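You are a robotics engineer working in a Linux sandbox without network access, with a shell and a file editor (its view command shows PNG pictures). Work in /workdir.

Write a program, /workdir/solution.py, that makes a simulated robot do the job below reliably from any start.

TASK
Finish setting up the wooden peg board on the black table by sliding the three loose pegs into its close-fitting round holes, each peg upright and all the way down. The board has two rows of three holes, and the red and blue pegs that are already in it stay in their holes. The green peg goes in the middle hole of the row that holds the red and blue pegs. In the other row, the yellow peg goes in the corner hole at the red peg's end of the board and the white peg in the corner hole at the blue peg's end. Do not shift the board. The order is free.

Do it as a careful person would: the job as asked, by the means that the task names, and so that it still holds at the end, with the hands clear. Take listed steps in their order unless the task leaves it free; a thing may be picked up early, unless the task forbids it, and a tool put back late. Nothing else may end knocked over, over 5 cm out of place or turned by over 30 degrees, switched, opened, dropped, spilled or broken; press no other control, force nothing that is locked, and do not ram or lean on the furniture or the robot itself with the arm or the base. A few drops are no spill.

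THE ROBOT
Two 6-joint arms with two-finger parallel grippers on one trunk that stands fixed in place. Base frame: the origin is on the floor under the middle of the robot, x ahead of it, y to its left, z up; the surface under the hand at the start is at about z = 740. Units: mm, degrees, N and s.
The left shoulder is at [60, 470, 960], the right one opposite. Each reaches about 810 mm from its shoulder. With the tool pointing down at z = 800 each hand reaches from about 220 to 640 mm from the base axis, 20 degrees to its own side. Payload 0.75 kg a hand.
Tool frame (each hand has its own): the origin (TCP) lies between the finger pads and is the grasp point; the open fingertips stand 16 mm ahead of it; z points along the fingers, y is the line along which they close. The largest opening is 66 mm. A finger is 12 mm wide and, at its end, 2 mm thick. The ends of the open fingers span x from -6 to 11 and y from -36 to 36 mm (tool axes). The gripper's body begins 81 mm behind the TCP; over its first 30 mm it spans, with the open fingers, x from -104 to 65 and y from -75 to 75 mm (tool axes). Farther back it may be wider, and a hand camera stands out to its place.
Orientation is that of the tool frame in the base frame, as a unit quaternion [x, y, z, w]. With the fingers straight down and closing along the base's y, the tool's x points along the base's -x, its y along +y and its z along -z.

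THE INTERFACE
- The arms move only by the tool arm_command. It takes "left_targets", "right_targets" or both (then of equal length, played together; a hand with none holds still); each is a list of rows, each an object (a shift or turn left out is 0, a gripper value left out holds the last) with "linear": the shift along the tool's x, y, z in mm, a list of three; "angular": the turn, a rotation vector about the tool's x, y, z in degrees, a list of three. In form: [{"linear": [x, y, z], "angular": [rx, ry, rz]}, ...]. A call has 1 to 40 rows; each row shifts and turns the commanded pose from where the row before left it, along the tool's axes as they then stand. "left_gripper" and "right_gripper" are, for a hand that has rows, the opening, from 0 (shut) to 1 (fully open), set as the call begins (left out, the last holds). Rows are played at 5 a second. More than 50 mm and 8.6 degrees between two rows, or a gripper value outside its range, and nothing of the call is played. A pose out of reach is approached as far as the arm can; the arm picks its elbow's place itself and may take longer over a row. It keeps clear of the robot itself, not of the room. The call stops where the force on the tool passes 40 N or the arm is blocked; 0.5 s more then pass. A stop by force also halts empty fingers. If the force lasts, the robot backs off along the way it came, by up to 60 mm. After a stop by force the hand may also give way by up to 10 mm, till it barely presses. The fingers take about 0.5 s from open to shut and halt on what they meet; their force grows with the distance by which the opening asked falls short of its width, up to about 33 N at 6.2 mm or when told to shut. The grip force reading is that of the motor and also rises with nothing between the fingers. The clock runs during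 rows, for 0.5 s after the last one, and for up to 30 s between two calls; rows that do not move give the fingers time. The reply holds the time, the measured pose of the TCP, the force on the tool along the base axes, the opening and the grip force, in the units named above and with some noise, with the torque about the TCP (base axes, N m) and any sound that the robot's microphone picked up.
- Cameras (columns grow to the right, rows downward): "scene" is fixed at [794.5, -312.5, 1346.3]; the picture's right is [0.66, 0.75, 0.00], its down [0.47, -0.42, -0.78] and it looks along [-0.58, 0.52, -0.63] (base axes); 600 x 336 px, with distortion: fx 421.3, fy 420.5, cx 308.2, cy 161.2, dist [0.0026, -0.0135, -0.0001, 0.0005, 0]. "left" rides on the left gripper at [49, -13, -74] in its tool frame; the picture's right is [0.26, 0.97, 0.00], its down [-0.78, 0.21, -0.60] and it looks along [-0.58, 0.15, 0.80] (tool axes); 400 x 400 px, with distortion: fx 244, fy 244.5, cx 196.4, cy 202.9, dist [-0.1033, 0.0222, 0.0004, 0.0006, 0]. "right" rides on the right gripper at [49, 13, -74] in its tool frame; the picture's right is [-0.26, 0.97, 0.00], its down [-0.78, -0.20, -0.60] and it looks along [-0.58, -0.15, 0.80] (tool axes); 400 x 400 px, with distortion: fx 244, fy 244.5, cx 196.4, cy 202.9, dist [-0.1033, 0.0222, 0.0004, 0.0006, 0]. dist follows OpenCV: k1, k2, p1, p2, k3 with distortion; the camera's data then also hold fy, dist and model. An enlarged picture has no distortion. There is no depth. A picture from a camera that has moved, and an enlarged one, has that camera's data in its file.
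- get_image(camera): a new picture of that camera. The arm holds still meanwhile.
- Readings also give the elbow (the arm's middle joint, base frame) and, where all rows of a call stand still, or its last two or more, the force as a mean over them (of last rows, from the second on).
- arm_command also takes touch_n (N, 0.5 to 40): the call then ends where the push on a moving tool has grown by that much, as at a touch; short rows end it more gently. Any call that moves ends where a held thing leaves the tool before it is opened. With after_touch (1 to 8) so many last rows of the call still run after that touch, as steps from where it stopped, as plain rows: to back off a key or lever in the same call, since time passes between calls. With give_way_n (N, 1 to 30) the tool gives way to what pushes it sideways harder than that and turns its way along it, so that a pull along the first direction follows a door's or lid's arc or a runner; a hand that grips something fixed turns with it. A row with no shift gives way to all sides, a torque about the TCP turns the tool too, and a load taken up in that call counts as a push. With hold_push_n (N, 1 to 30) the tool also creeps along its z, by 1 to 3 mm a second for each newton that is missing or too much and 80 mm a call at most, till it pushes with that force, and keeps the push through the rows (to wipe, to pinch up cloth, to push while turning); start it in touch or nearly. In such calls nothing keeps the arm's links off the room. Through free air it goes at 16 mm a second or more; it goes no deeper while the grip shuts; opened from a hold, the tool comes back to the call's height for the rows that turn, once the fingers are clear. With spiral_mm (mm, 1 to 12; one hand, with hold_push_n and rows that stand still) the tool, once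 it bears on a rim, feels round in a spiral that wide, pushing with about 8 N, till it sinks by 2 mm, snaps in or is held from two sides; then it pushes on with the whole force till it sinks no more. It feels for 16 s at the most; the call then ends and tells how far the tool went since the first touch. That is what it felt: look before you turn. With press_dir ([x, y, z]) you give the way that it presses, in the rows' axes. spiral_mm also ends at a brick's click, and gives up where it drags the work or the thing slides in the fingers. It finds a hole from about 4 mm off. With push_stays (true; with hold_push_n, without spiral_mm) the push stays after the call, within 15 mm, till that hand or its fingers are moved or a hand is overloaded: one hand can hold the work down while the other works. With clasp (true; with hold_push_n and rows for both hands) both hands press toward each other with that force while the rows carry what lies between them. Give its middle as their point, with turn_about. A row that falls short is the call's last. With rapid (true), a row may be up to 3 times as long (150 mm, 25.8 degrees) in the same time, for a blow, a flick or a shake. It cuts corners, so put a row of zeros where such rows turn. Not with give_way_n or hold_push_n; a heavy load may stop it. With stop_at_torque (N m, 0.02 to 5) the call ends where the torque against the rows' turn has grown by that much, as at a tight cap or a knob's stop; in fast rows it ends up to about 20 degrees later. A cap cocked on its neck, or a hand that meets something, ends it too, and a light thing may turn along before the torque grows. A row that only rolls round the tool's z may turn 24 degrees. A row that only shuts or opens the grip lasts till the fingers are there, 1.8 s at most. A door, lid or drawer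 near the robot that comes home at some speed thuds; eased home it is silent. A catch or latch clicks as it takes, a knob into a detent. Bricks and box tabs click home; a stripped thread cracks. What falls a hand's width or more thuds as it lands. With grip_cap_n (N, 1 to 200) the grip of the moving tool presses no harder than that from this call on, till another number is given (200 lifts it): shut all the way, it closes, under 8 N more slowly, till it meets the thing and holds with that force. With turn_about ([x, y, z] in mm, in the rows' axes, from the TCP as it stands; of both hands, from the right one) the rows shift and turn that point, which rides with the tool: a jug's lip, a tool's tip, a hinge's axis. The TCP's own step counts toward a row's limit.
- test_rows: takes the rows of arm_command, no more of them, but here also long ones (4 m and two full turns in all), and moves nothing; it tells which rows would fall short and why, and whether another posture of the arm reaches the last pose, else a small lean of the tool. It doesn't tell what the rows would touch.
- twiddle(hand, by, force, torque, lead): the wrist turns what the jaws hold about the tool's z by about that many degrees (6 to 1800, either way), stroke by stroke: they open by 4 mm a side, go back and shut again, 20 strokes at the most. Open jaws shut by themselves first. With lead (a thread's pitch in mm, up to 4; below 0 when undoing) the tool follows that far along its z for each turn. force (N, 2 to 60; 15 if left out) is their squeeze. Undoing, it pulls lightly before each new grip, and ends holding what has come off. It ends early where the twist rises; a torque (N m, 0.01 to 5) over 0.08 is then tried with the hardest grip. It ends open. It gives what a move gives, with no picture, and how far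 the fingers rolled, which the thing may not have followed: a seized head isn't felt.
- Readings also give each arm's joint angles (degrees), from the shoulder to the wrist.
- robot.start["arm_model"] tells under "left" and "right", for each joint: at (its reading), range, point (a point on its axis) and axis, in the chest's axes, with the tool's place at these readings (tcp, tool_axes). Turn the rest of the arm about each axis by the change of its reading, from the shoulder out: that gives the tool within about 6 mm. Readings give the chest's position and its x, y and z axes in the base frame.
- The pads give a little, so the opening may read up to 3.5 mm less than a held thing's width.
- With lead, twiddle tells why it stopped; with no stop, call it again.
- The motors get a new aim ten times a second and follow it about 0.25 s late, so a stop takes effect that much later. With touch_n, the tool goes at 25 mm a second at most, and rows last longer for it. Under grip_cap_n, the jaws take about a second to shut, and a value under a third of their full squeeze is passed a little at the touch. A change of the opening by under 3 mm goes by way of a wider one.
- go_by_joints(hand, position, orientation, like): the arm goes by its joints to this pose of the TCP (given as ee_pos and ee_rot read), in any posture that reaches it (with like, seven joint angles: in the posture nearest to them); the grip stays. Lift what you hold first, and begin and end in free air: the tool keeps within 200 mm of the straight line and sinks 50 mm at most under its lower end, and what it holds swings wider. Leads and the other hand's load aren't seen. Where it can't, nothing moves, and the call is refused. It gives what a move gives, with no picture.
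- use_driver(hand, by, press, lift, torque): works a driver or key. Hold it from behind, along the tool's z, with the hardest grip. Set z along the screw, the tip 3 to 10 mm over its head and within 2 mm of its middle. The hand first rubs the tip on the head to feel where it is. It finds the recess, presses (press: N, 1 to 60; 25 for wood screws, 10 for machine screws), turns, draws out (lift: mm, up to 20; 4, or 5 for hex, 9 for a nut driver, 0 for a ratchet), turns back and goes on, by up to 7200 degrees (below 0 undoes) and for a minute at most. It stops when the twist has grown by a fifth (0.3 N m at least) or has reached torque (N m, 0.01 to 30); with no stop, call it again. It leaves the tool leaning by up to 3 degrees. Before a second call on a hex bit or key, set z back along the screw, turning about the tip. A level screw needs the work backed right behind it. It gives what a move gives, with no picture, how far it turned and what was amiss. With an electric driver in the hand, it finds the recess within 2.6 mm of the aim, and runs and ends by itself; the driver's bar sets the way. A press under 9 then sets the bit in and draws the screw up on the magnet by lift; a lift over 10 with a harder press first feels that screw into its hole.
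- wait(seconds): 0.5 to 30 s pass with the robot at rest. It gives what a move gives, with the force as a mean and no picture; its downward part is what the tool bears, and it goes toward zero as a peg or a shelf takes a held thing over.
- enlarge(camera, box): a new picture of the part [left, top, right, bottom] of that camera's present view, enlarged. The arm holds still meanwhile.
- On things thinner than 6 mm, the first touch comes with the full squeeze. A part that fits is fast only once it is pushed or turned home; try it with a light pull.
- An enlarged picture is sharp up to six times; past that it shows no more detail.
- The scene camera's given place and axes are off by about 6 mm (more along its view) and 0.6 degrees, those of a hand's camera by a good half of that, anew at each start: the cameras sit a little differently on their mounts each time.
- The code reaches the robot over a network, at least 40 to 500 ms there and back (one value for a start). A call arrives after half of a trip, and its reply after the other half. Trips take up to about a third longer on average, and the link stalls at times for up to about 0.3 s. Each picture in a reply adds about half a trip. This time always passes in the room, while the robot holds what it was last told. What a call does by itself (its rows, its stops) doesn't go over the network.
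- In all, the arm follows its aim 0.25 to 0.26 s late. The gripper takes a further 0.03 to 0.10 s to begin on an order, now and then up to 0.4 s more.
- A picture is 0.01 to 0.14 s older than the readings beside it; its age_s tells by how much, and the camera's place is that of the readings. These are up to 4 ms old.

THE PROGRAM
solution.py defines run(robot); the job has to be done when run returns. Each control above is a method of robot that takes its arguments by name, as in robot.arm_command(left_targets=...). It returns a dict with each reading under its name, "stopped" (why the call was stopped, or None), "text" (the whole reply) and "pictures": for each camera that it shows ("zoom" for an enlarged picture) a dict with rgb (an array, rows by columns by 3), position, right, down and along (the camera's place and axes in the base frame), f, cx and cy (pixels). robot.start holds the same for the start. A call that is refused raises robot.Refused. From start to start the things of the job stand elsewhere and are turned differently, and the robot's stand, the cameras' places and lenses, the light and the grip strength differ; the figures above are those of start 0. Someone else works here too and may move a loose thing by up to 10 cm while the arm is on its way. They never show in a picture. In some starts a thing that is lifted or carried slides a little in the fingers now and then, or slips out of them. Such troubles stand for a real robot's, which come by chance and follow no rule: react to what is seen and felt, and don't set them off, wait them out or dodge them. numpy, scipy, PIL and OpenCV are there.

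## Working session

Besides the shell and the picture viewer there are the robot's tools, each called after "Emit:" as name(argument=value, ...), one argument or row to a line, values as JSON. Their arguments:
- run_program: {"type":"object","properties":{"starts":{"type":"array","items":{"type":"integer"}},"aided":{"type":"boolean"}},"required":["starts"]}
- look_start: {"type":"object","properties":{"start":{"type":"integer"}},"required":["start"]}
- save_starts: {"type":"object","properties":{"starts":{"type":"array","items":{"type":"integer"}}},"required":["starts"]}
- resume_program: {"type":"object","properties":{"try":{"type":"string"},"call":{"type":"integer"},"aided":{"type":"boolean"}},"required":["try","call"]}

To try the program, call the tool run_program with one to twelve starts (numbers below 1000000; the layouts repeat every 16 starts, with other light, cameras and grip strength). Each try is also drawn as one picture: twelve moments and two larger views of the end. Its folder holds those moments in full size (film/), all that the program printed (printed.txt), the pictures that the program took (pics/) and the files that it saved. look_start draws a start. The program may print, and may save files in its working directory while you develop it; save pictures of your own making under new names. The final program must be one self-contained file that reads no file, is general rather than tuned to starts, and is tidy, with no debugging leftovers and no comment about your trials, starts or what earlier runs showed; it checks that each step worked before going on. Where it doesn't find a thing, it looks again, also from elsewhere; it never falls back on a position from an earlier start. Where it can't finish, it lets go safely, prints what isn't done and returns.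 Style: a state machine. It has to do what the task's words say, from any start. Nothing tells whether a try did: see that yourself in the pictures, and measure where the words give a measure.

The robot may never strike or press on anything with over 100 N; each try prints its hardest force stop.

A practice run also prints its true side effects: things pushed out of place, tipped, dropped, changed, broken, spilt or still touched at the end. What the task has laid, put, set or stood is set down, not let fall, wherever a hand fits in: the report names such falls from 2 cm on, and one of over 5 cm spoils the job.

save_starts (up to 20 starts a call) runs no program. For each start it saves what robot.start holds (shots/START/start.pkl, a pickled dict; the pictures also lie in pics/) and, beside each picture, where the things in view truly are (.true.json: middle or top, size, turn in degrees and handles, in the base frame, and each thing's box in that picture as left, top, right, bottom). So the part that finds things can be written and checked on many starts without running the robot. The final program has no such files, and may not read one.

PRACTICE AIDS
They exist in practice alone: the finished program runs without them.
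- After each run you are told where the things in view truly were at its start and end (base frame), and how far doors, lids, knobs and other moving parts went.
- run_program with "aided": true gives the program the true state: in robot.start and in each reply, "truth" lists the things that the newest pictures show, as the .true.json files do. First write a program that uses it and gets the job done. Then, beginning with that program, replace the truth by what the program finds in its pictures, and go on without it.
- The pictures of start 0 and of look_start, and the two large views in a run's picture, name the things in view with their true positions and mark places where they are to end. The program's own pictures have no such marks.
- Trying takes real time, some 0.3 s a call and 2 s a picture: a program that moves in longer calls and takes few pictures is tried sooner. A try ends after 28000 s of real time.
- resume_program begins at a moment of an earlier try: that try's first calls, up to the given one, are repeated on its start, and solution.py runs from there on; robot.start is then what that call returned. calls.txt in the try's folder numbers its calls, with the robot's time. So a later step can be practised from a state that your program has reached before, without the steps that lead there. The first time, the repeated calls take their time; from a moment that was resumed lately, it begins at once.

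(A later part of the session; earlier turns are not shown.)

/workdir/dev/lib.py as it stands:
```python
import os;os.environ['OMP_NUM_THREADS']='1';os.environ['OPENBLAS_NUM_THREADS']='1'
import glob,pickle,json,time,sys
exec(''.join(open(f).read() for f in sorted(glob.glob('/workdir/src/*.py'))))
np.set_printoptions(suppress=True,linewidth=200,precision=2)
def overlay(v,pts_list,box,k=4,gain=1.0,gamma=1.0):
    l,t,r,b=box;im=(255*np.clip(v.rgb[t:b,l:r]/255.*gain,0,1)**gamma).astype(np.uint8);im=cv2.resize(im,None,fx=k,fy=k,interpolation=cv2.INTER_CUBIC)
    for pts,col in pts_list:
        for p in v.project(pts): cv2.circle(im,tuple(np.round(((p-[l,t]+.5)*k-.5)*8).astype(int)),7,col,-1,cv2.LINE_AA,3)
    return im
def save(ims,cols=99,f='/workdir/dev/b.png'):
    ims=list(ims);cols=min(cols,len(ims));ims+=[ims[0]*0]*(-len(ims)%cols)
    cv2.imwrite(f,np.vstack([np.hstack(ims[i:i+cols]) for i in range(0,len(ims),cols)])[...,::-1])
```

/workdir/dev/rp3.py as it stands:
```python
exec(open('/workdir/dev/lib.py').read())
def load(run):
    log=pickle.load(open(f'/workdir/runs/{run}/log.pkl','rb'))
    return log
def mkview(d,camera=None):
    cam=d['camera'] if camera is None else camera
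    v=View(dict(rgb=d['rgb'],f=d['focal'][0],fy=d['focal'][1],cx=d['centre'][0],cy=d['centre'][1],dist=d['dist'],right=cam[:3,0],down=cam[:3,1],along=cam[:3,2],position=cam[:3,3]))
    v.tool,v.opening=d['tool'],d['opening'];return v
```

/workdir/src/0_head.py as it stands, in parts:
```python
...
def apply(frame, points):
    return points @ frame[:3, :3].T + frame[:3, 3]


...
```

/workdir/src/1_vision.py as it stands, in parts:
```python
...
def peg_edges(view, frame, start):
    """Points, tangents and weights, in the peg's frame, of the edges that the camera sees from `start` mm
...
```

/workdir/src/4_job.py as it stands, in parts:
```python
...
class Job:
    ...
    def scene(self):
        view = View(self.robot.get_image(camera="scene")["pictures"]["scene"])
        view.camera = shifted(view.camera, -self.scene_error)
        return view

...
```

```bash
cd /workdir; cat > dev/ins.sh <<'E'
#!/bin/bash
for r in "$@"; do echo "== $r"; awk '/\] insert/{p=1;print substr($0,1,130);next} /\] (lift|release|recover)/{p=0} p&&/foot-mouth|slide|fit_/{print substr($0,8,150)}' runs/$r/trace.txt | sed 's/  */ /g'; done
E
chmod +x dev/ins.sh; dev/ins.sh 010_start3 010_start4
```

```text
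== 010_start3
[53] insert green right tcp [305.9 66.1 822. ] w 17.4 grip [12.6 0.3 48.1] 14.8
 foot-mouth [-0.4 0.3 6.3] tilt [-0.1 0. ]
 ~ slide want [ -0.1 -0.5 -13.3] err [ 0.9 -0.9 5.1] b -0.1 -0.5 -0.3 0.1 0.2 -0.1 tr 1.18 F17
 fit_peg v68 green [305.8 65.5 764.7] d[-0.9 -0.4 0.3] ax[0.5 0.3] ag 0.65
 fit_board v68 [282.7 68.7 765.9] n[-0.3 -0.1] yaw -6.0 ag 1.00
[61] insert green right tcp [306.8 66.1 822.8] w 17.4 grip [12.6 0.3 48.1] 14.7
 foot-mouth [0.2 0.2 7.1] tilt [0.2 0.1]
 ~ slide want [ -0.3 0.1 -14.1] err [ 2.8 -0.4 7.1] b -0.1 -0.6 -0.3 0.2 0.1 -0.1 tr 1.19 F5
 fit_peg v86 green [307.6 67.8 766.5] d[ 0.2 -0.1 -0. ] ax[ 0. -0.2] ag 0.76
 fit_board v86 [282.7 68.6 766.1] n[ 0.1 -0. ] yaw -6.1 ag 1.00
[84] insert green right tcp [306.2 65.3 824.4] w 17.4 grip [12.5 0.1 48.1] 14.7
 foot-mouth [-0.4 -0.4 8.7] tilt [ 0.2 -0.1]
 ~ slide want [ 0.5 -0.2 -15.7] err [ 3. -0.1 6.2] b -0.1 -0.5 -0.2 0.3 -0.1 -0.1 tr 1.31 F3
 fit_peg v118 green [305.2 64.3 766. ] d[-2. -3.6 0.7] ax[2.7 4.6] ag 0.70
 fit_board v118 [282.6 68.7 765.9] n[-0.1 -0.1] yaw -6.1 ag 1.00
[101] insert green right tcp [305.5 62.9 823.6] w 17.4 grip [16.6 -0.2 47.6] 23.5
 foot-mouth [-0.5 0.3 7.3] tilt [-0.3 0.5]
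 ~ slide want [ -0.1 -0.6 -14.3] err [ 0.1 -0.6 0.6] b -0.0 -0.6 -0.0 0.1 -0.0 -0.1 tr 1.35 F2
 fit_peg v146 green [308.3 65.6 759.7] d[ 0.4 0.4 -0.1] ax[-0.3 0.6] ag 0.86
 fit_board v146 [283.9 68.3 766.2] n[-0.1 -0. ] yaw -6.7 ag 1.00
 ~ slide want [ -0.7 0.8 -12.7] err [-1. 0.5 -0.2] b -0.0 -0.6 -0.0 0.1 -0.0 -0.1 tr 1.35 F6
 fit_peg v152 green [306.1 64.7 746.3] d[ 0.3 0.3 -0.1] ax[0.4 1. ] ag 0.86
 fit_board v152 [281.8 67.3 766. ] n[0. 0.1] yaw -7.0 ag 1.00
[173] insert white right tcp [254.6 15.8 824.7] w 17.5 grip [ 7.7 -0.8 48.6] 10.6
 foot-mouth [0.2 0.5 9.6] tilt [ 0.2 -0.4]
 ~ slide want [ -0.5 0. -16.6] err [ 1.1 -0.7 4.4] b -0.1 -0.7 -0.1 0.3 0.2 -0.2 tr 1.10 F2
 fit_peg v237 white [255.3 16.7 763.6] d[-1.1 0.1 0.3] ax[ 0.9 -0.4] ag 0.72
 fit_board v237 [285.1 61.1 765.8] n[-0. 0.] yaw -6.4 ag 0.93
[194] insert white right tcp [254.2 15.9 823.5] w 17.5 grip [ 7.7 -0.7 48.5] 10.6
 foot-mouth [-0. 0.2 8.4] tilt [-0. -0.]
 ~ slide want [ -0.2 -0.1 -15.4] err [ 0.3 -0.7 2.6] b -0.1 -0.6 -0.1 0.4 0.2 -0.2 tr 1.14 F2
 fit_peg v267 white [255.9 15.9 761.6] d[-0.2 0. 0. ] ax[0.1 0.2] ag 0.79
 fit_board v267 [285.1 61. 765.8] n[-0. 0.] yaw -6.4 ag 0.92
 ~ slide want [ -0.1 0.3 -15.3] err [2.8 0.1 5. ] b -0.1 -0.6 -0.1 0.4 0.2 -0.2 tr 1.14 F2
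 fit_peg v273 white [257. 18.7 752. ] d[0.8 0.2 0.4] ax[-1.4 -0.8] ag 0.62
 fit_board v273 [285.7 62.8 766.1] n[ 0.1 -0.1] yaw -6.7 ag 0.88
 ~ slide want [-1.3 1. -5.8] err [ 1.6 -0. 4.3] b -0.1 -0.6 -0.1 0.4 0.2 -0.2 tr 1.14 F6
 fit_peg v279 white [255.2 19.6 750.2] d[-1.1 -0.2 -0.4] ax[ 0.2 -0.3] ag 0.84
 fit_board v279 [285.6 63.9 765.9] n[ 0.2 -0.1] yaw -7.0 ag 0.85
 ~ slide want [ 0.1 -0.1 -6. ] err [2.4 0.5 4. ] b -0.1 -0.6 -0.1 0.4 0.2 -0.2 tr 1.14 F16
 fit_peg v285 white [257.6 21.6 748.5] d[ 1.4 -0. 0.2] ax[-2.2 -0.6] ag 0.80
 fit_board v285 [290.5 61.6 760.6] n[-2.8 1.1] yaw -11.4 ag 0.23
[258] insert yellow left tcp [257. 123. 825.9] w 17.8 grip [10.7 -0.5 50.2] 11.4
 foot-mouth [ 0.1 -0.2 8.6] tilt [ 0.1 -0.6]
 ~ slide want [ -0.3 0. -15.6] err [-1.2 0.3 -0.7] b 0.1 -0.1 0.1 0.3 0.0 -0.1 tr 0.82 F5
 fit_peg v359 yellow [258.9 124. 758.1] d[ 1.8 -1. -0.4] ax[-1.1 -0.7] ag 0.81
 fit_board v359 [282.9 77.8 765.6] n[-0.4 0.2] yaw 1.8 ag 0.97
 ~ slide want [ -0.7 -0.9 -12.2] err [-0.5 1. -0.8] b 0.1 -0.1 0.1 0.3 0.0 -0.1 tr 0.82 F4
 fit_peg v365 yellow [258.2 125.1 745.6] d[ 0.4 -0.2 -0.2] ax[-0.8 -1.3] ag 0.72
 fit_board v365 [282.4 78.3 765.4] n[-0.3 0.1] yaw 1.8 ag 0.97
== 010_start4
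[60] insert green right tcp [406.9 -87.2 822.5] w 17.4 grip [ 9.5 0.3 48.2] 10.3
 foot-mouth [0.3 0.3 7.4] tilt [0.6 0.1]
 ~ slide want [ -0.4 0.1 -14.4] err [0.7 0.2 3.1] b 0.1 -0.8 0.1 0.6 0.2 -0.1 tr 1.12 F4
 fit_peg v75 green [406.4 -88. 762.1] d[ 0.5 0.1 -0.3] ax[0.5 0.6] ag 0.66
 fit_board v75 [381.8 -87.1 766.2] n[-0.1 -0.1] yaw -2.3 ag 1.00
 ~ slide want [ -1. -0.1 -15. ] err [0.1 0.2 2.9] b 0.1 -0.8 0.1 0.6 0.2 -0.1 tr 1.12 F7
 fit_peg v81 green [405.9 -88.6 749.4] d[ 0.3 -0.1 -0.2] ax[0.8 1.1] ag 0.77
 fit_board v81 [381.2 -87.6 765.8] n[-0.1 0. ] yaw -2.5 ag 1.00
[109] insert white right tcp [ 357.6 -136.8 823.4] w 17.6 grip [ 9.6 0.4 49.8] 11.5
 foot-mouth [0.5 0.1 6.6] tilt [0.7 0. ]
 ~ slide want [ -0.4 0.3 -13.6] err [0.8 0.3 0.3] b -0.0 -0.3 -0.3 0.6 -0.0 -0.5 tr 0.89 F2
 fit_peg v147 white [ 359.8 -135.6 759.6] d[ 2.4 1.1 -0.1] ax[-1.6 -0.9] ag 0.78
 fit_board v147 [383.2 -90.1 766.1] n[-0.3 -0.3] yaw -2.5 ag 0.94
[123] insert white right tcp [ 355.1 -138.5 825.4] w 17.6 grip [ 9.5 0.1 50.4] 12.0
 foot-mouth [-0.3 -0.2 8.1] tilt [ 0.3 -0. ]
 ~ slide want [ 0.3 -0. -15.1] err [ 0.9 -0.2 1.3] b -0.0 -0.6 -0.2 0.8 0.0 -0.5 tr 1.02 F2
 fit_peg v169 white [ 359.4 -136.8 760.7] d[2.1 1.1 0.2] ax[-1.8 -1.5] ag 0.78
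 fit_board v169 [382.6 -91.2 766.4] n[-0.3 -0.3] yaw -2.7 ag 0.94
[149] insert white right tcp [ 355.7 -138.8 825.5] w 17.6 grip [ 9.5 -0.1 50.4] 11.9
 foot-mouth [0.2 0.2 8.2] tilt [ 0.2 -0.6]
 ~ slide want [ -0.3 -0. -15.2] err [-0.4 -0.3 -0.2] b 0.0 -0.5 -0.1 0.5 0.3 -0.5 tr 1.04 F4
 fit_peg v199 white [ 359. -137.9 759.1] d[2.3 1.3 0.1] ax[-2.2 -1.7] ag 0.71
 fit_board v199 [382.2 -92.3 766.3] n[-0.3 -0.3] yaw -2.6 ag 0.94
[161] insert white right tcp [ 354. -141.1 823.9] w 17.6 grip [ 9.1 -0.1 50.3] 11.0
 foot-mouth [ 0. -0. 6.9] tilt [-0. -0.2]
 ~ slide want [ 0. 0. -13.9] err [ 1.3 -0.2 -0.6] b 0.1 -0.6 -0.1 0.9 0.1 -0.5 tr 1.09 F7
 fit_peg v219 white [ 358.4 -139.4 759.1] d[2.5 1.2 0.3] ax[-3.2 -1.7] ag 0.74
 fit_board v219 [381. -94.2 766. ] n[-0.3 -0.3] yaw -2.7 ag 0.94
[179] insert white right tcp [ 353.8 -141.5 823. ] w 17.6 grip [ 9.2 -0. 49.7] 10.5
 foot-mouth [-0.1 0.3 6.4] tilt [-0.2 -0.7]
 ~ slide want [ -0.1 -0.3 -13.4] err [0.4 0.5 0. ] b 0.1 -0.7 -0.1 0.6 0.2 -0.5 tr 1.10 F5
 fit_peg v243 white [ 354.9 -141.1 759.6] d[0.4 0.3 0. ] ax[-0.8 -0.7] ag 0.72
 fit_board v243 [380.7 -94.6 765.3] n[-0.1 -0.3] yaw -2.7 ag 0.98
 ~ slide want [ -0.8 -0.5 -13.5] err [ 0.5 -0.3 0.8] b 0.1 -0.7 -0.1 0.6 0.2 -0.5 tr 1.10 F2
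 fit_peg v249 white [ 355.7 -141.5 747.7] d[ 0.3 0.2 -0. ] ax[-1. -0.1] ag 0.84
 fit_board v249 [381.2 -95. 765.2] n[-0.3 -0.1] yaw -2.6 ag 0.97
[233] insert yellow right tcp [354. -48.5 824.4] w 17.9 grip [14.6 0.3 46.8] 21.0
 foot-mouth [-0.1 0.1 9.4] tilt [-0. -0.2]
 ~ slide want [ 0. -0.2 -16.4] err [ 0.2 0.1 -0.2] b 0.2 -0.9 0.1 0.8 0.3 -0.2 tr 1.20 F5
 fit_peg v320 yellow [356.9 -45.7 758.8] d[ 0.8 0.8 -0.3] ax[-0.3 -0.4] ag 0.91
 fit_board v320 [377.8 -95.4 766.2] n[0. 0.1] yaw -2.6 ag 0.89
 ~ slide want [ -1.7 -0. -11.9] err [-0.5 0.1 -1. ] b 0.2 -0.9 0.1 0.8 0.3 -0.2 tr 1.20 F3
 fit_peg v326 yellow [356.2 -46.9 745.6] d[ 0.3 -0. -0.1] ax[-0. 0.2] ag 0.95
 fit_board v326 [377.3 -96.5 765.7] n[0. 0.1] yaw -2.1 ag 0.88
```

```bash
cd /workdir; python3 dev/an_e.py 1 010_start3 010_start4 010_start2 010_start5 | cut -c1-700; grep -h -A1 "\] lift" runs/010_start4/trace.txt | grep slide | cut -c1-110
```

```text
010_start3 left 1 0.77(in 29@13) 1.13(ap 11@8) 1.18(ap 9@17) 0.43(ca 7@17) 0.58(in 2@19) 0.55(in 2@21)
010_start3 left -1 -0.78(su -33@-16) -0.60(ap -16@-3) -0.82(li -7@10) -1.08(re -10@11)
010_start3 right 1 0.87(in 49@34) 0.63(ap 8@31) 0.66(ap 7@38) 0.90(ca 4@37) 0.63(ca 7@44) 0.56(ca 3@47) 1.02(in 1@48) 0.62(al 1@47) 1.29(in 1@48) 0.87(al 0@46) 1.10(in 1@48) 0.56(in 2@43) 0.68(in 1@45) 0.49(in 1@39) 0.81(ap 10@13) 0.54(ap 8@22) 0.37(ca 10@25) 0.49(ca 13@38) 0.84(in 1@39) 0.59(al 1@38) 0.96(in 1@39) 1.05(in 1@40) 0.69(in 0@41) 1.04(in 6@40)
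010_start3 right -1 -1.26(ap -11@22) -1.91(li -5@33) -1.68(al -0@47) -1.77(li -2@46) -2.02(li -2@46) -2.14(li -2@46) -1.97(ca -4@42) -1.94(re -7@37) -1.14(ap -35@3) -1.42(li -7@15) -1.83(li -2@37) -1.46(re -7@34)
010_start4 right 1 0.37(in 37@21) 0.82(ap 6@27) 0.53(ap 7@34) 0.66(ap 6@40) 0.41(ca 1@37) 0.72(in 1@38) 0.79(in 1@39) 0.76(ap 12@6) 0.66(ap 10@16) 0.76(ca 4@13) 0.61(ca 8@21) 0.75(ca 4@24) 0.57(al 1@25) 0.67(in 2@27) 0.64(in 2@26) 0.53(al 1@24) 0.50(in 2@26) 0.48(al 1@24) 0.37(in 2@26) 0.35(al 2@24) 0.43(in 2@26) 0.44(in 2@28) 0.14(in 2@20) -0.13(ap 15@36) 0.11(ap 9@45) -0.14(ap 8@53) 0.25(al 1@31) 0.29(in 2@33) 0.28(in 2@34)
010_start4 right -1 -0.70(su -25@-16) -1.91(li -4@36) -1.89(re -7@32) -1.42(in -11@21) -0.75(ap -26@-5) -1.23(li -8@8) -1.80(li -3@24) -1.60(li -3@23) -1.80(li -3@23) -1.83(li -3@23) -1.86(re -9@19) -2.44(li -4@49) -2.20(ca -18@31) -2.26(ca -1@30) -2.10(re -9@26) -1.64(in -6@20) -1.23(fi -34@-15)
010_start2 left 1 0.53(in 30@14) 0.22(ap 30@44) 0.50(ap 7@50) 0.33(ap 9@60) 0.40(gr 0@60) 0.93(al 1@26) 1.00(al 0@26) 0.82(in 2@28) 0.90(in 2@30) 0.92(ap 22@35) 0.62(ap 6@41) 0.55(ap 7@48) 0.54(al 1@29) 1.22(in 1@30) 0.52(al 1@27) 0.58(in 2@29) 0.61(in 2@30) 0.84(ap 10@11) 0.77(ap 9@20) 0.67(ca 5@18) 0.61(al 1@19) 0.70(in 2@21) 0.88(in 2@23) 0.64(in 30@14) 0.81(in 30@14) 0.88(in 30@14) 0.43(in 30@14)
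010_start2 left -1 -0.47(su -27@-17) -2.28(li -3@57) -1.87(ca -20@36) -1.69(ca -10@26) -1.57(ca -1@25) -1.32(re -9@20) -1.03(in -7@13) -2.04(li -4@44) -1.73(ca -14@30) -1.76(ca -2@28) -1.69(li -2@28) -1.61(ca -2@26) -1.83(re -9@22) -1.50(in -8@14) -0.56(ap -12@1) -1.58(li -6@14) -1.62(re -9@14) -1.45(ap -11@2) -1.32(ap -11@3) -0.02(su -30@-16) -0.26(su -30@-16) -0.53(fi -30@-16)
010_start5 left 1 0.37(in 35@19) 0.41(ap 9@13) 0.66(ap 8@21) 0.60(gr 0@22) 0.39(ca 5@20) 0.53(al 1@21) 0.41(in 2@23) 0.51(in 2@25) 0.74(in 1@17) 0.25(in 33@17) 0.58(su 9@-7) 0.16(su 38@31) -0.19(su 9@41) 0.41(in 33@17) 0.65(su 8@-7) 0.05(su 39@31) -0.34(su 10@41) 0.21(in 33@16) 0.57(su 9@-7) 0.27(su 38@31) -0.19(su 10@41) 0.34(in 33@17) 0.26(su 9@-7) 0.19(su 38@31) -0.39(su 10@41) 0.14(in 33@17) 0.25(su 9@-7) -0.05(su 38@31) -0.28(su 10@40) 0.26(in 33@17) 0.25(su 8@-7) 0.38(su 38@31) -0.72(su 11@41) 0.37(in 33@16)
010_start5 left -1 -0.73(su -19@-16) -1.00(ap -15@4) -1.34(li -6@15) -1.41(re -10@16) -1.30(ap -10@7) -1.39(ap -10@7) -1.76(su -23@18) -1.10(su -34@-16) -0.54(su -33@-16) -2.02(su -23@18) -1.36(su -34@-16) -2.09(su -23@18) -1.29(su -34@-16) -0.64(su -33@-16) -2.14(su -23@18) -1.68(su -34@-16) -1.90(su -23@18) -1.15(su -34@-17) -2.06(su -23@18) -1.32(su -34@-16) -1.99(su -23@18) -1.39(su -34@-16) -0.90(fi -32@-16)
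010_start5 right 1 0.37(in 51@36) 0.59(ap 8@35) 0.54(ap 8@43) 0.32(ca 6@44) 0.23(ca 4@48) 0.22(in 2@50) 0.31(in 1@51) 0.55(ap 7@31) 0.57(ap 7@38) 0.66(ca 8@41) 0.22(al 1@42) 0.42(in 1@43) 0.43(in 1@44) 0.84(su 10@-5) 0.84(su 39@34) 0.34(su 11@45) 0.78(su 10@-5) 0.81(su 39@34) 0.27(su 11@45) 0.91(su 10@-5) 0.84(su 39@34) 0.43(su 11@45) 1.00(su 10@-5) 0.88(su 39@34) 0.17(su 11@46) 0.71(su 10@-5) 0.65(su 39@34) 0.60(su 10@45) 0.79(su 10@-5) 0.64(su 39@34) 0.42(su 11@45) 0.88(su 10@-5) 0.83(su 39@34) 0.64(su 11@45)
010_start5 right -1 -1.89(ap -9@27) -2.02(li -4@38) -2.60(re -6@45) -2.36(in -8@37) -1.68(ap -13@24) -2.01(li -5@34) -2.01(re -6@38) -2.13(in -1@37) -2.13(su -26@20) -1.43(in -35@-15) -2.11(su -26@20) -1.26(in -35@-15) -1.81(su -25@20) -1.27(in -34@-15) -1.97(su -26@20) -1.40(in -34@-15) -1.87(su -25@20) -1.36(in -34@-15) -1.85(su -25@20) -1.28(in -34@-15) -2.01(su -25@20) -1.47(in -35@-14)
[42]       ~ slide want [ 0.   0.  44.5] err [-1.3  0.1 -5.4]  b 0.1 -0.6 0.0 0.3 -0.1 -0.2 tr 1.07 F5
[93]       ~ slide want [ 0.   0.  45.1] err [-1.8  0.  -1.6]  b 0.1 -0.3 -0.2 -0.0 0.0 -0.0 tr 0.90 F5
[115]       ~ slide want [ 0.   0.  24.6] err [-1.3 -1.1 -4.9]  b -0.0 -0.6 -0.3 0.8 0.1 -0.5 tr 1.02 F5
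[130]       ~ slide want [ 0.   0.  23.5] err [-0.6  0.1 -0.2]  b -0.0 -0.6 -0.2 0.7 0.0 -0.5 tr 1.02 F7
[156]       ~ slide want [ 0.   0.  24.9] err [-0.4  0.1 -2. ]  b 0.0 -0.6 -0.1 0.6 0.3 -0.5 tr 1.08 F3
[168]       ~ slide want [ 0.   0.  24.9] err [ 0.1  0.8 -0.4]  b 0.1 -0.7 -0.1 0.8 0.2 -0.5 tr 1.11 F10
[214]       ~ slide want [ 0.   0.  43.5] err [-1.9  0.6 -5.3]  b 0.1 -1.2 0.3 0.7 0.1 -0.2 tr 1.06 F21
```

```bash
cd /workdir; awk -F'[][]' '$2>=100&&$2<=135' runs/010_start4/trace.txt | sed 's/  */ /g' | cut -c1-130; python3 - <<'E'
exec(open('/workdir/dev/rp3.py').read())
j=json.load(open(glob.glob('shots/4/pics/*scene.true.json')[0]))
for t in (j if isinstance(j,list) else j.get('things',j)):
    if 'hole' in str(t) or 'board' in str(t): print(str(t)[:250])
log=load('010_start4');ims=[]
for i in [i for i,(k,e) in enumerate(log) if k=='view' and 139<i<170][-6:][:0]+[141,147,169,243]:
    es=[e for k,e in log if k=='fit_peg' and e['view']==i]
    if not es: print('none',i);continue
    e=es[0];v=mkview(log[i][1],e['camera']);f=e['res'][0];st=e['args'][5] if len(e['args'])>5 else 0
    p=peg_edges(v,f,st)[0];p0=peg_edges(v,e['args'][1],st)[0]
    ims.append(overlay(v,[(apply(e['args'][1],p0),(0,200,0)),(apply(f,p),(255,0,255))],(130,70,230,250),k=4))
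save(ims)
E
```

```text
[101] ~ travel want [42.3 79.4 -0.9] err [-0.7 -0.7 -0.1] [ 0.3 -0.1 -0.5] b -0.0 -0.3 -0.2 0.4 -0.0 -0.1 tr 0.90 F3
[101] fit_peg v127 white [ 360.1 -173.3 783.8] d[ 0.3 -0.2 -0.3] ax[-0.4 0.6] ag 0.83
[101] fit_board v127 [385.3 -90. 765.5] n[-0.2 0. ] yaw -2.5 ag 0.98
[104] ~ travel want [24.8 25.5 -0.2] err [-1.4 -0.3 -0.7] [0.2 0.1 0.3] b -0.0 -0.2 -0.3 0.6 0.0 -0.4 tr 0.92 F5
[104] fit_peg v133 white [ 358.7 -138.7 783.2] d[ 0.1 0.2 -0.5] ax[0.7 0.3] ag 0.86
[104] fit_board v133 [383.5 -89.9 766.7] n[0. 0.] yaw -2.5 ag 0.98
[104] align white right tcp [ 358.4 -137.4 832.6] w 17.6 grip [ 9.6 0.4 49.6] 11.2
[106] ~ travel want [ 0.3 1.4 -9. ] err [ 0.8 -2.2 -0.1] [ 0.1 0.2 -0. ] b -0.0 -0.3 -0.3 0.7 0.0 -0.5 tr 0.89 F2
[109] ~ trim want [-0.8 2.2 0.1] err [ 0.1 -0.2 -0.2] [-0.1 -0.4 0.1] b -0.0 -0.3 -0.3 0.6 -0.0 -0.5 tr 0.89 F2
[109] fit_peg v141 white [ 358.1 -137.3 773.1] d[ 0.1 0. -0.2] ax[ 0.5 -0.1] ag 0.83
[109] fit_board v141 [383.4 -90.1 766.1] n[-0.1 0. ] yaw -2.5 ag 0.96
[109] insert white right tcp [ 357.6 -136.8 823.4] w 17.6 grip [ 9.6 0.4 49.8] 11.5
[109] foot-mouth [0.5 0.1 6.6] tilt [0.7 0. ]
[112] ~ slide want [ -0.4 0.3 -13.6] err [0.8 0.3 0.3] b -0.0 -0.3 -0.3 0.6 -0.0 -0.5 tr 0.89 F2
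[112] fit_peg v147 white [ 359.8 -135.6 759.6] d[ 2.4 1.1 -0.1] ax[-1.6 -0.9] ag 0.78
[112] fit_board v147 [383.2 -90.1 766.1] n[-0.3 -0.3] yaw -2.5 ag 0.94
[112] lift white right tcp [ 357.6 -136. 810.3] w 17.6 grip [ 7.2 -0.7 50.4] 8.9
[115] ~ slide want [ 0. 0. 24.6] err [-1.3 -1.1 -4.9] b -0.0 -0.6 -0.3 0.8 0.1 -0.5 tr 1.02 F5
[115] fit_peg v153 white [ 357.8 -138.8 779. ] d[-2.1 -1.1 -0.4] ax[0.8 0.9] ag 0.87
[115] fit_board v153 [382.5 -91.4 765.8] n[0.2 0.3] yaw -2.7 ag 0.98
[115] decide white right tcp [ 357.2 -137.7 829.8] w 17.6 grip [ 9.5 0.1 50.4] 11.9
[115] carry white right tcp [ 357.2 -137.7 829.8] w 17.6 grip [ 9.5 0.1 50.4] 11.9
[115] align white right tcp [ 357.2 -137.7 829.8] w 17.6 grip [ 9.5 0.1 50.4] 11.9
[118] ~ travel want [-0.9 0.9 -5.5] err [ 0.4 -0.3 0.9] [ 0.1 0. -0.6] b -0.0 -0.6 -0.2 0.9 0.0 -0.5 tr 1.02 F8
[120] ~ trim want [-0.4 0.3 -0.9] err [ 0.5 -0.2 1.1] [-0. -0. -0.6] b -0.0 -0.6 -0.2 0.8 0.2 -0.5 tr 1.02 F7
[123] ~ trim want [-0.5 0.2 -1.1] err [-0.4 0.2 1. ] [ 0. -0.2 -0.5] b -0.0 -0.6 -0.2 0.8 0.0 -0.5 tr 1.02 F4
[123] fit_peg v163 white [ 356.2 -138.8 774.4] d[-0. 0. -0.] ax[0.2 0. ] ag 0.85
[123] fit_board v163 [382.6 -91.1 765.9] n[-0. 0.1] yaw -2.7 ag 0.95
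[123] insert white right tcp [ 355.1 -138.5 825.4] w 17.6 grip [ 9.5 0.1 50.4] 12.0
[123] foot-mouth [-0.3 -0.2 8.1] tilt [ 0.3 -0. ]
[126] ~ slide want [ 0.3 -0. -15.1] err [ 0.9 -0.2 1.3] b -0.0 -0.6 -0.2 0.8 0.0 -0.5 tr 1.02 F2
[126] fit_peg v169 white [ 359.4 -136.8 760.7] d[2.1 1.1 0.2] ax[-1.8 -1.5] ag 0.78
[126] fit_board v169 [382.6 -91.2 766.4] n[-0.3 -0.3] yaw -2.7 ag 0.94
[126] lift white right tcp [ 356.2 -137.7 811.6] w 17.6 grip [ 7.2 -0.7 50.7] 9.4
[130] ~ slide want [ 0. 0. 23.5] err [-0.6 0.1 -0.2] b -0.0 -0.6 -0.2 0.7 0.0 -0.5 tr 1.02 F7
[130] fit_peg v175 white [ 356.9 -138.2 783.8] d[-2. -1.1 -0.3] ax[ 0.4 -0.2] ag 0.91
[130] fit_board v175 [382.2 -91.7 765.4] n[0.3 0.2] yaw -2.7 ag 0.98
[130] decide white right tcp [ 355.5 -138.5 835.2] w 17.6 grip [ 9.4 0.1 50.5] 12.0
[130] carry white right tcp [ 355.5 -138.5 835.2] w 17.6 grip [ 9.4 0.1 50.5] 12.0
[130] align white right tcp [ 355.5 -138.5 835.2] w 17.6 grip [ 9.4 0.1 50.5] 12.0
[132] ~ travel want [ -0.6 -0.2 -10.8] err [ 1.3 -0.8 1.2] [-0.3 -0.1 -0. ] b 0.0 -0.5 -0.1 0.6 0.0 -0.5 tr 1.04 F4
[135] ~ trim want [-1.3 0.8 -1.2] err [-0.1 0.8 0.9] [-0.5 -0.4 0.3] b 0.0 -0.5 -0.1 0.5 0.0 -0.5 tr 1.04 F5
{'name': 'back middle hole', 'top': [404.0, -84.0, 746.0], 'size': [21.0, 21.0], 'yaw': -90.0}
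{'name': 'front left hole', 'top': [356.0, -36.0, 746.0], 'size': [21.0, 21.0], 'yaw': -90.0}
{'name': 'front right hole', 'top': [356.0, -132.0, 746.0], 'size': [21.0, 21.0], 'yaw': -90.0}
{'name': 'peg board', 'centre': [380.0, -84.0, 753.0], 'size': [150.0, 100.0, 26.0], 'yaw': -90.0, 'tilt': 0, 'foot_top_z': [740.0, 766.0], 'box': [230, 203, 334, 289]}
```

View /workdir/dev/b.png

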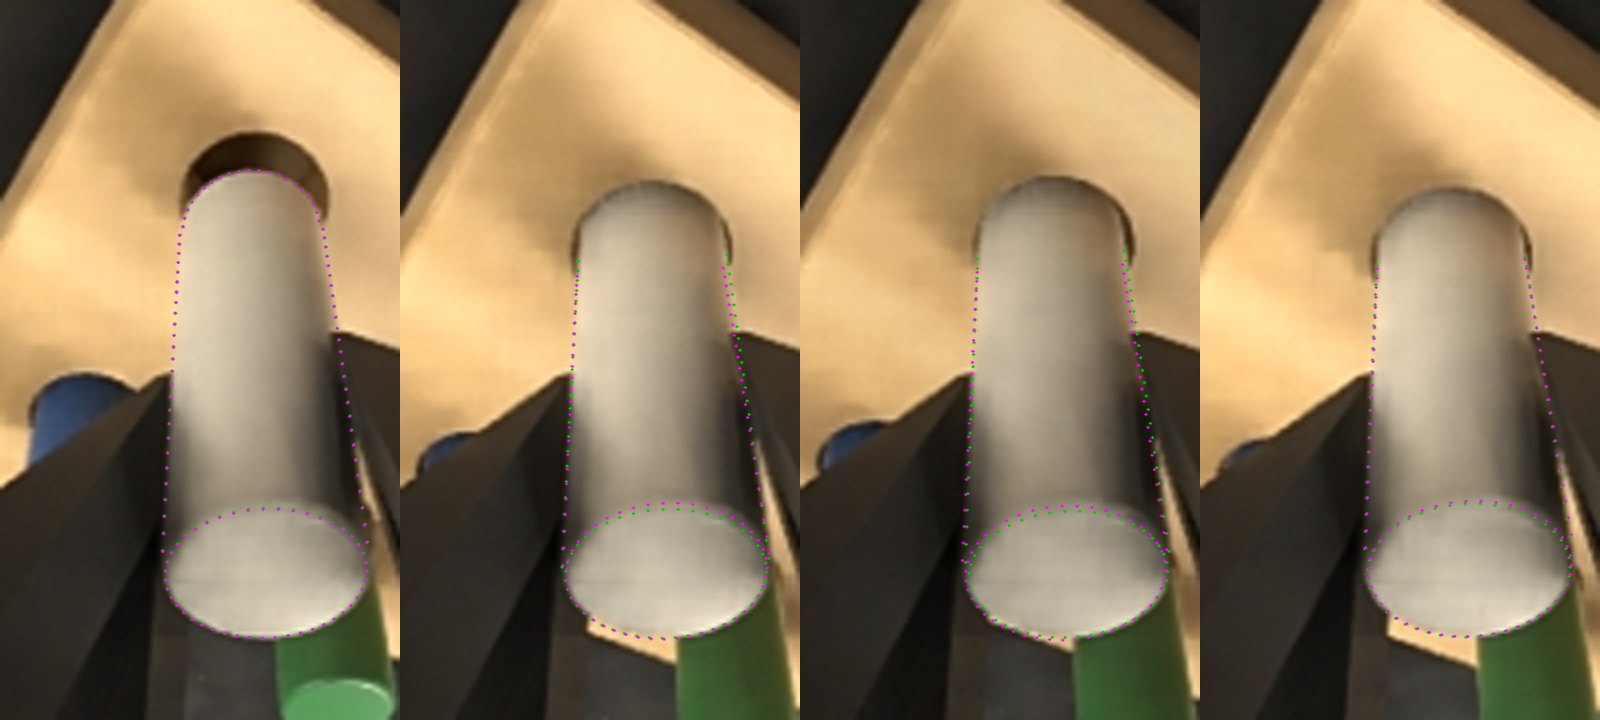

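```bash
cd /workdir; ls; ls runs | tail -20; cat build.sh; cat src/0_head.py
```

```text
build.sh
dev
pics
runs
shots
solution.py
src
start0
002_start0
003_start0
005_start0
006_start0
007_start0
008_start0
009_start1
009_start2
009_start3
010_start2
010_start3
010_start4
010_start5
#!/bin/bash
cd /workdir
if [ "$1" = final ]; then cat src/*.py > solution.py; else cat src/*.py dev/tail.py $2 > solution.py; fi
python3 -m py_compile solution.py && wc -l solution.py; rm -rf __pycache__
"""Slide the green, yellow and white pegs into their holes in the peg board.

The scene camera gives a rough map. The hand cameras then fit the outlines of peg and board, which
shows where the hand truly is, and the arm closes the rest with small joint steps. Job is the state
machine. Lengths are in mm, angles in degrees, poses are 4 x 4 matrices.
"""
import itertools

import cv2
import numpy as np
from numpy.linalg import inv, norm
from scipy.sparse.csgraph import shortest_path
from scipy.spatial.transform import Rotation

ORIGIN, UP = np.zeros(3), np.array([0.0, 0.0, 1.0])
TABLE_Z = 740.0

# A peg's frame lies in the middle of its foot, z along the peg.
PEG_RADIUS, PEG_LENGTH, PEG_CHAMFER = 9.5, 60.0, 0.7

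# The board's frame lies in the middle of its top, x toward the row of the red and blue pegs.
BOARD_HALF, BOARD_HEIGHT, BOARD_BEVEL = np.array([50.0, 75.0]), 26.0, 1.0
HOLE_RADIUS, HOLE_DEPTH, HOLE_PITCH = 10.4, 20.0, 48.0
HOLE_OF = {"red": (1, 1), "green": (1, 0), "blue": (1, -1),
           "yellow": (-1, 1), "spare": (-1, 0), "white": (-1, -1)}
FIXED, LOOSE = ("red", "blue"), ("green", "white", "yellow")

# A finger in the tool frame, y counted outward from its pad: the corners of the edges that the hand
# camera sees, those edges (from, to, samples), and the corners of its bulk.
FINGER_CORNERS = np.array([[7.8, 0.7, 18.0], [-1.6, -0.1, 15.9], [-20.4, 5.2, -34.3], [13.4, 15.1, -11.6],
                           [1.8, 1.8, -2.1], [-17.9, 7.4, -55.2], [4.8, 2.8, -14.5]])
FINGER_EDGES = ((1, 2, 32), (0, 1, 8), (0, 3, 32), (4, 5, 24), (4, 6, 16))
FINGER_BULK = np.array([[7.8, 0.7, 18.0], [-1.6, -0.1, 15.9], [-30.0, 7.5, -60.0], [20.0, 32.0, -45.0],
                        [24.0, 4.0, -45.0], [-30.0, 38.0, -60.0]])
PINCH = np.array([2.0, 0.0, 8.0])
FULL_OPENING, PICK_OPENING, PLACE_OPENING = 66.0, 42.0, 31.0

WORK_AREA = np.array([[190.0, -520.0], [720.0, 520.0]])
SHELF_EDGE = np.array([195.0, 835.0])
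HOLD_HEIGHT, HOVER_GAP, ENTRY_DEPTH, ROUTE_GAP, LEAST_SPARE_REACH = 41.0, 7.0, 7.0, 40.0, 16.0
BOARD_Z = TABLE_Z + BOARD_HEIGHT
CARRY_Z, TURNING_Z, FREE_Z = BOARD_Z + 18.0, 870.0, 880.0
MOST_STATES, MOST_MISHAPS, MOST_SURVEYS, MOST_APPROACHES = 220, 15, 9, 9
LEANS = (10, 15, 20, 25, 30, 35)


# ---------------------------------------------------------------- geometry

def unit(v):
    return v / norm(v, axis=-1, keepdims=True)


def pose(rotation=None, position=(0, 0, 0)):
    result = np.eye(4)
    if rotation is not None:
        result[:3, :3] = rotation
    result[:3, 3] = position
    return result


def shifted(frame, by):
    return pose(position=by) @ frame


def apply(frame, points):
    return points @ frame[:3, :3].T + frame[:3, 3]


def turn(vector):
    return cv2.Rodrigues(np.radians(np.array(vector, float)))[0]


def turn_vector(rotation):
    return Rotation.from_matrix(rotation).as_rotvec(degrees=True)


def squared_up(columns):
    """The rotation whose axes are nearest to these."""
    return Rotation.from_matrix(np.column_stack(columns)).as_matrix()


def difference(goal, frame, point=ORIGIN):
    """The shift of a frame's point and the turn that bring it to the goal, in base axes."""
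    return np.append(apply(goal, point) - apply(frame, point), turn_vector(goal[:3, :3] @ frame[:3, :3].T))


def turn_onto(a, b):
    """The smallest rotation that takes direction a to direction b."""
    return Rotation.align_vectors([b], [a])[0].as_matrix()


def angle_between(a, b):
    return np.degrees(np.arccos(np.clip(unit(a) @ unit(b), -1, 1)))


def wrapped(degrees):
    return (degrees + 180) % 360 - 180


def heading(degrees):
    return np.array([np.cos(np.radians(degrees)), np.sin(np.radians(degrees)), 0.0])


def bearing(vector):
    return np.degrees(np.arctan2(vector[1], vector[0]))


def ring(radius, count, z=0.0):
    return np.array([radius * heading(a) + z * UP for a in np.arange(count) * 360 / count])


def grid(*axes):
    return np.stack(np.meshgrid(*axes, indexing="ij"), -1).reshape(-1, len(axes))


def span(reach, step):
    return np.arange(-reach, reach + step / 2, step)


def tool_rotation(azimuth, lean):
    """Fingers down and leaning toward the azimuth, closing across it, the hand camera behind them."""
    z = np.sin(np.radians(lean)) * heading(azimuth) - np.cos(np.radians(lean)) * UP
    y = heading(azimuth + 90)
    return np.column_stack([np.cross(y, z), y, z])


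def placing(rotation, point, at):
    """The pose of that rotation which brings one of its points to a place."""
    return pose(rotation, at - rotation @ point)


def peg_body(start=0.0):
    slim = PEG_RADIUS - PEG_CHAMFER
    return np.vstack([ring(slim, 48, start), ring(PEG_RADIUS, 48, start + PEG_CHAMFER),
                      ring(PEG_RADIUS, 48, PEG_LENGTH - PEG_CHAMFER), ring(slim, 48, PEG_LENGTH)])


PEG, SEATED_PEG = peg_body(), peg_body(HOLE_DEPTH)
PEG_MIDDLE = UP * PEG_LENGTH / 2
BOARD = np.vstack([grid([-1, 1], [-1, 1], [-1, 1]) * ([*BOARD_HALF, BOARD_HEIGHT / 2] - BOARD_BEVEL * (1 - face))
                   for face in np.eye(3)]) - BOARD_HEIGHT / 2 * UP
FINGER_POINTS = np.vstack([np.linspace(a, b, 8) for a, b in itertools.combinations(FINGER_BULK, 2)])
PALM_POINTS = grid(np.linspace(-104, 65, 13), np.linspace(-75, 75, 11), [-81, -111])


class Board:
    """The board's pose, and the side (+1 or -1 along its y) on which the red peg stands."""

    def __init__(self, frame, red_side):
        self.frame, self.red_side = frame, red_side

    def moved(self, frame):
        return Board(frame, self.red_side)

    def hole(self, name):
        """The middle of a hole's rim, in the board's frame."""
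        row, column = HOLE_OF[name]
        return HOLE_PITCH * np.array([row / 2, column * self.red_side, 0.0])

    def mouth(self, name):
        return apply(self.frame, self.hole(name))

    def seat(self, name):
        """The pose of a peg that is all the way down in that hole."""
        return self.frame @ pose(position=self.hole(name) - HOLE_DEPTH * UP)

    def distance(self, points):
        """How far points lie outside the board's outline."""
        local = np.abs(apply(inv(self.frame), points)[..., :2])
        return norm(np.maximum(local - BOARD_HALF, 0), axis=-1)
```

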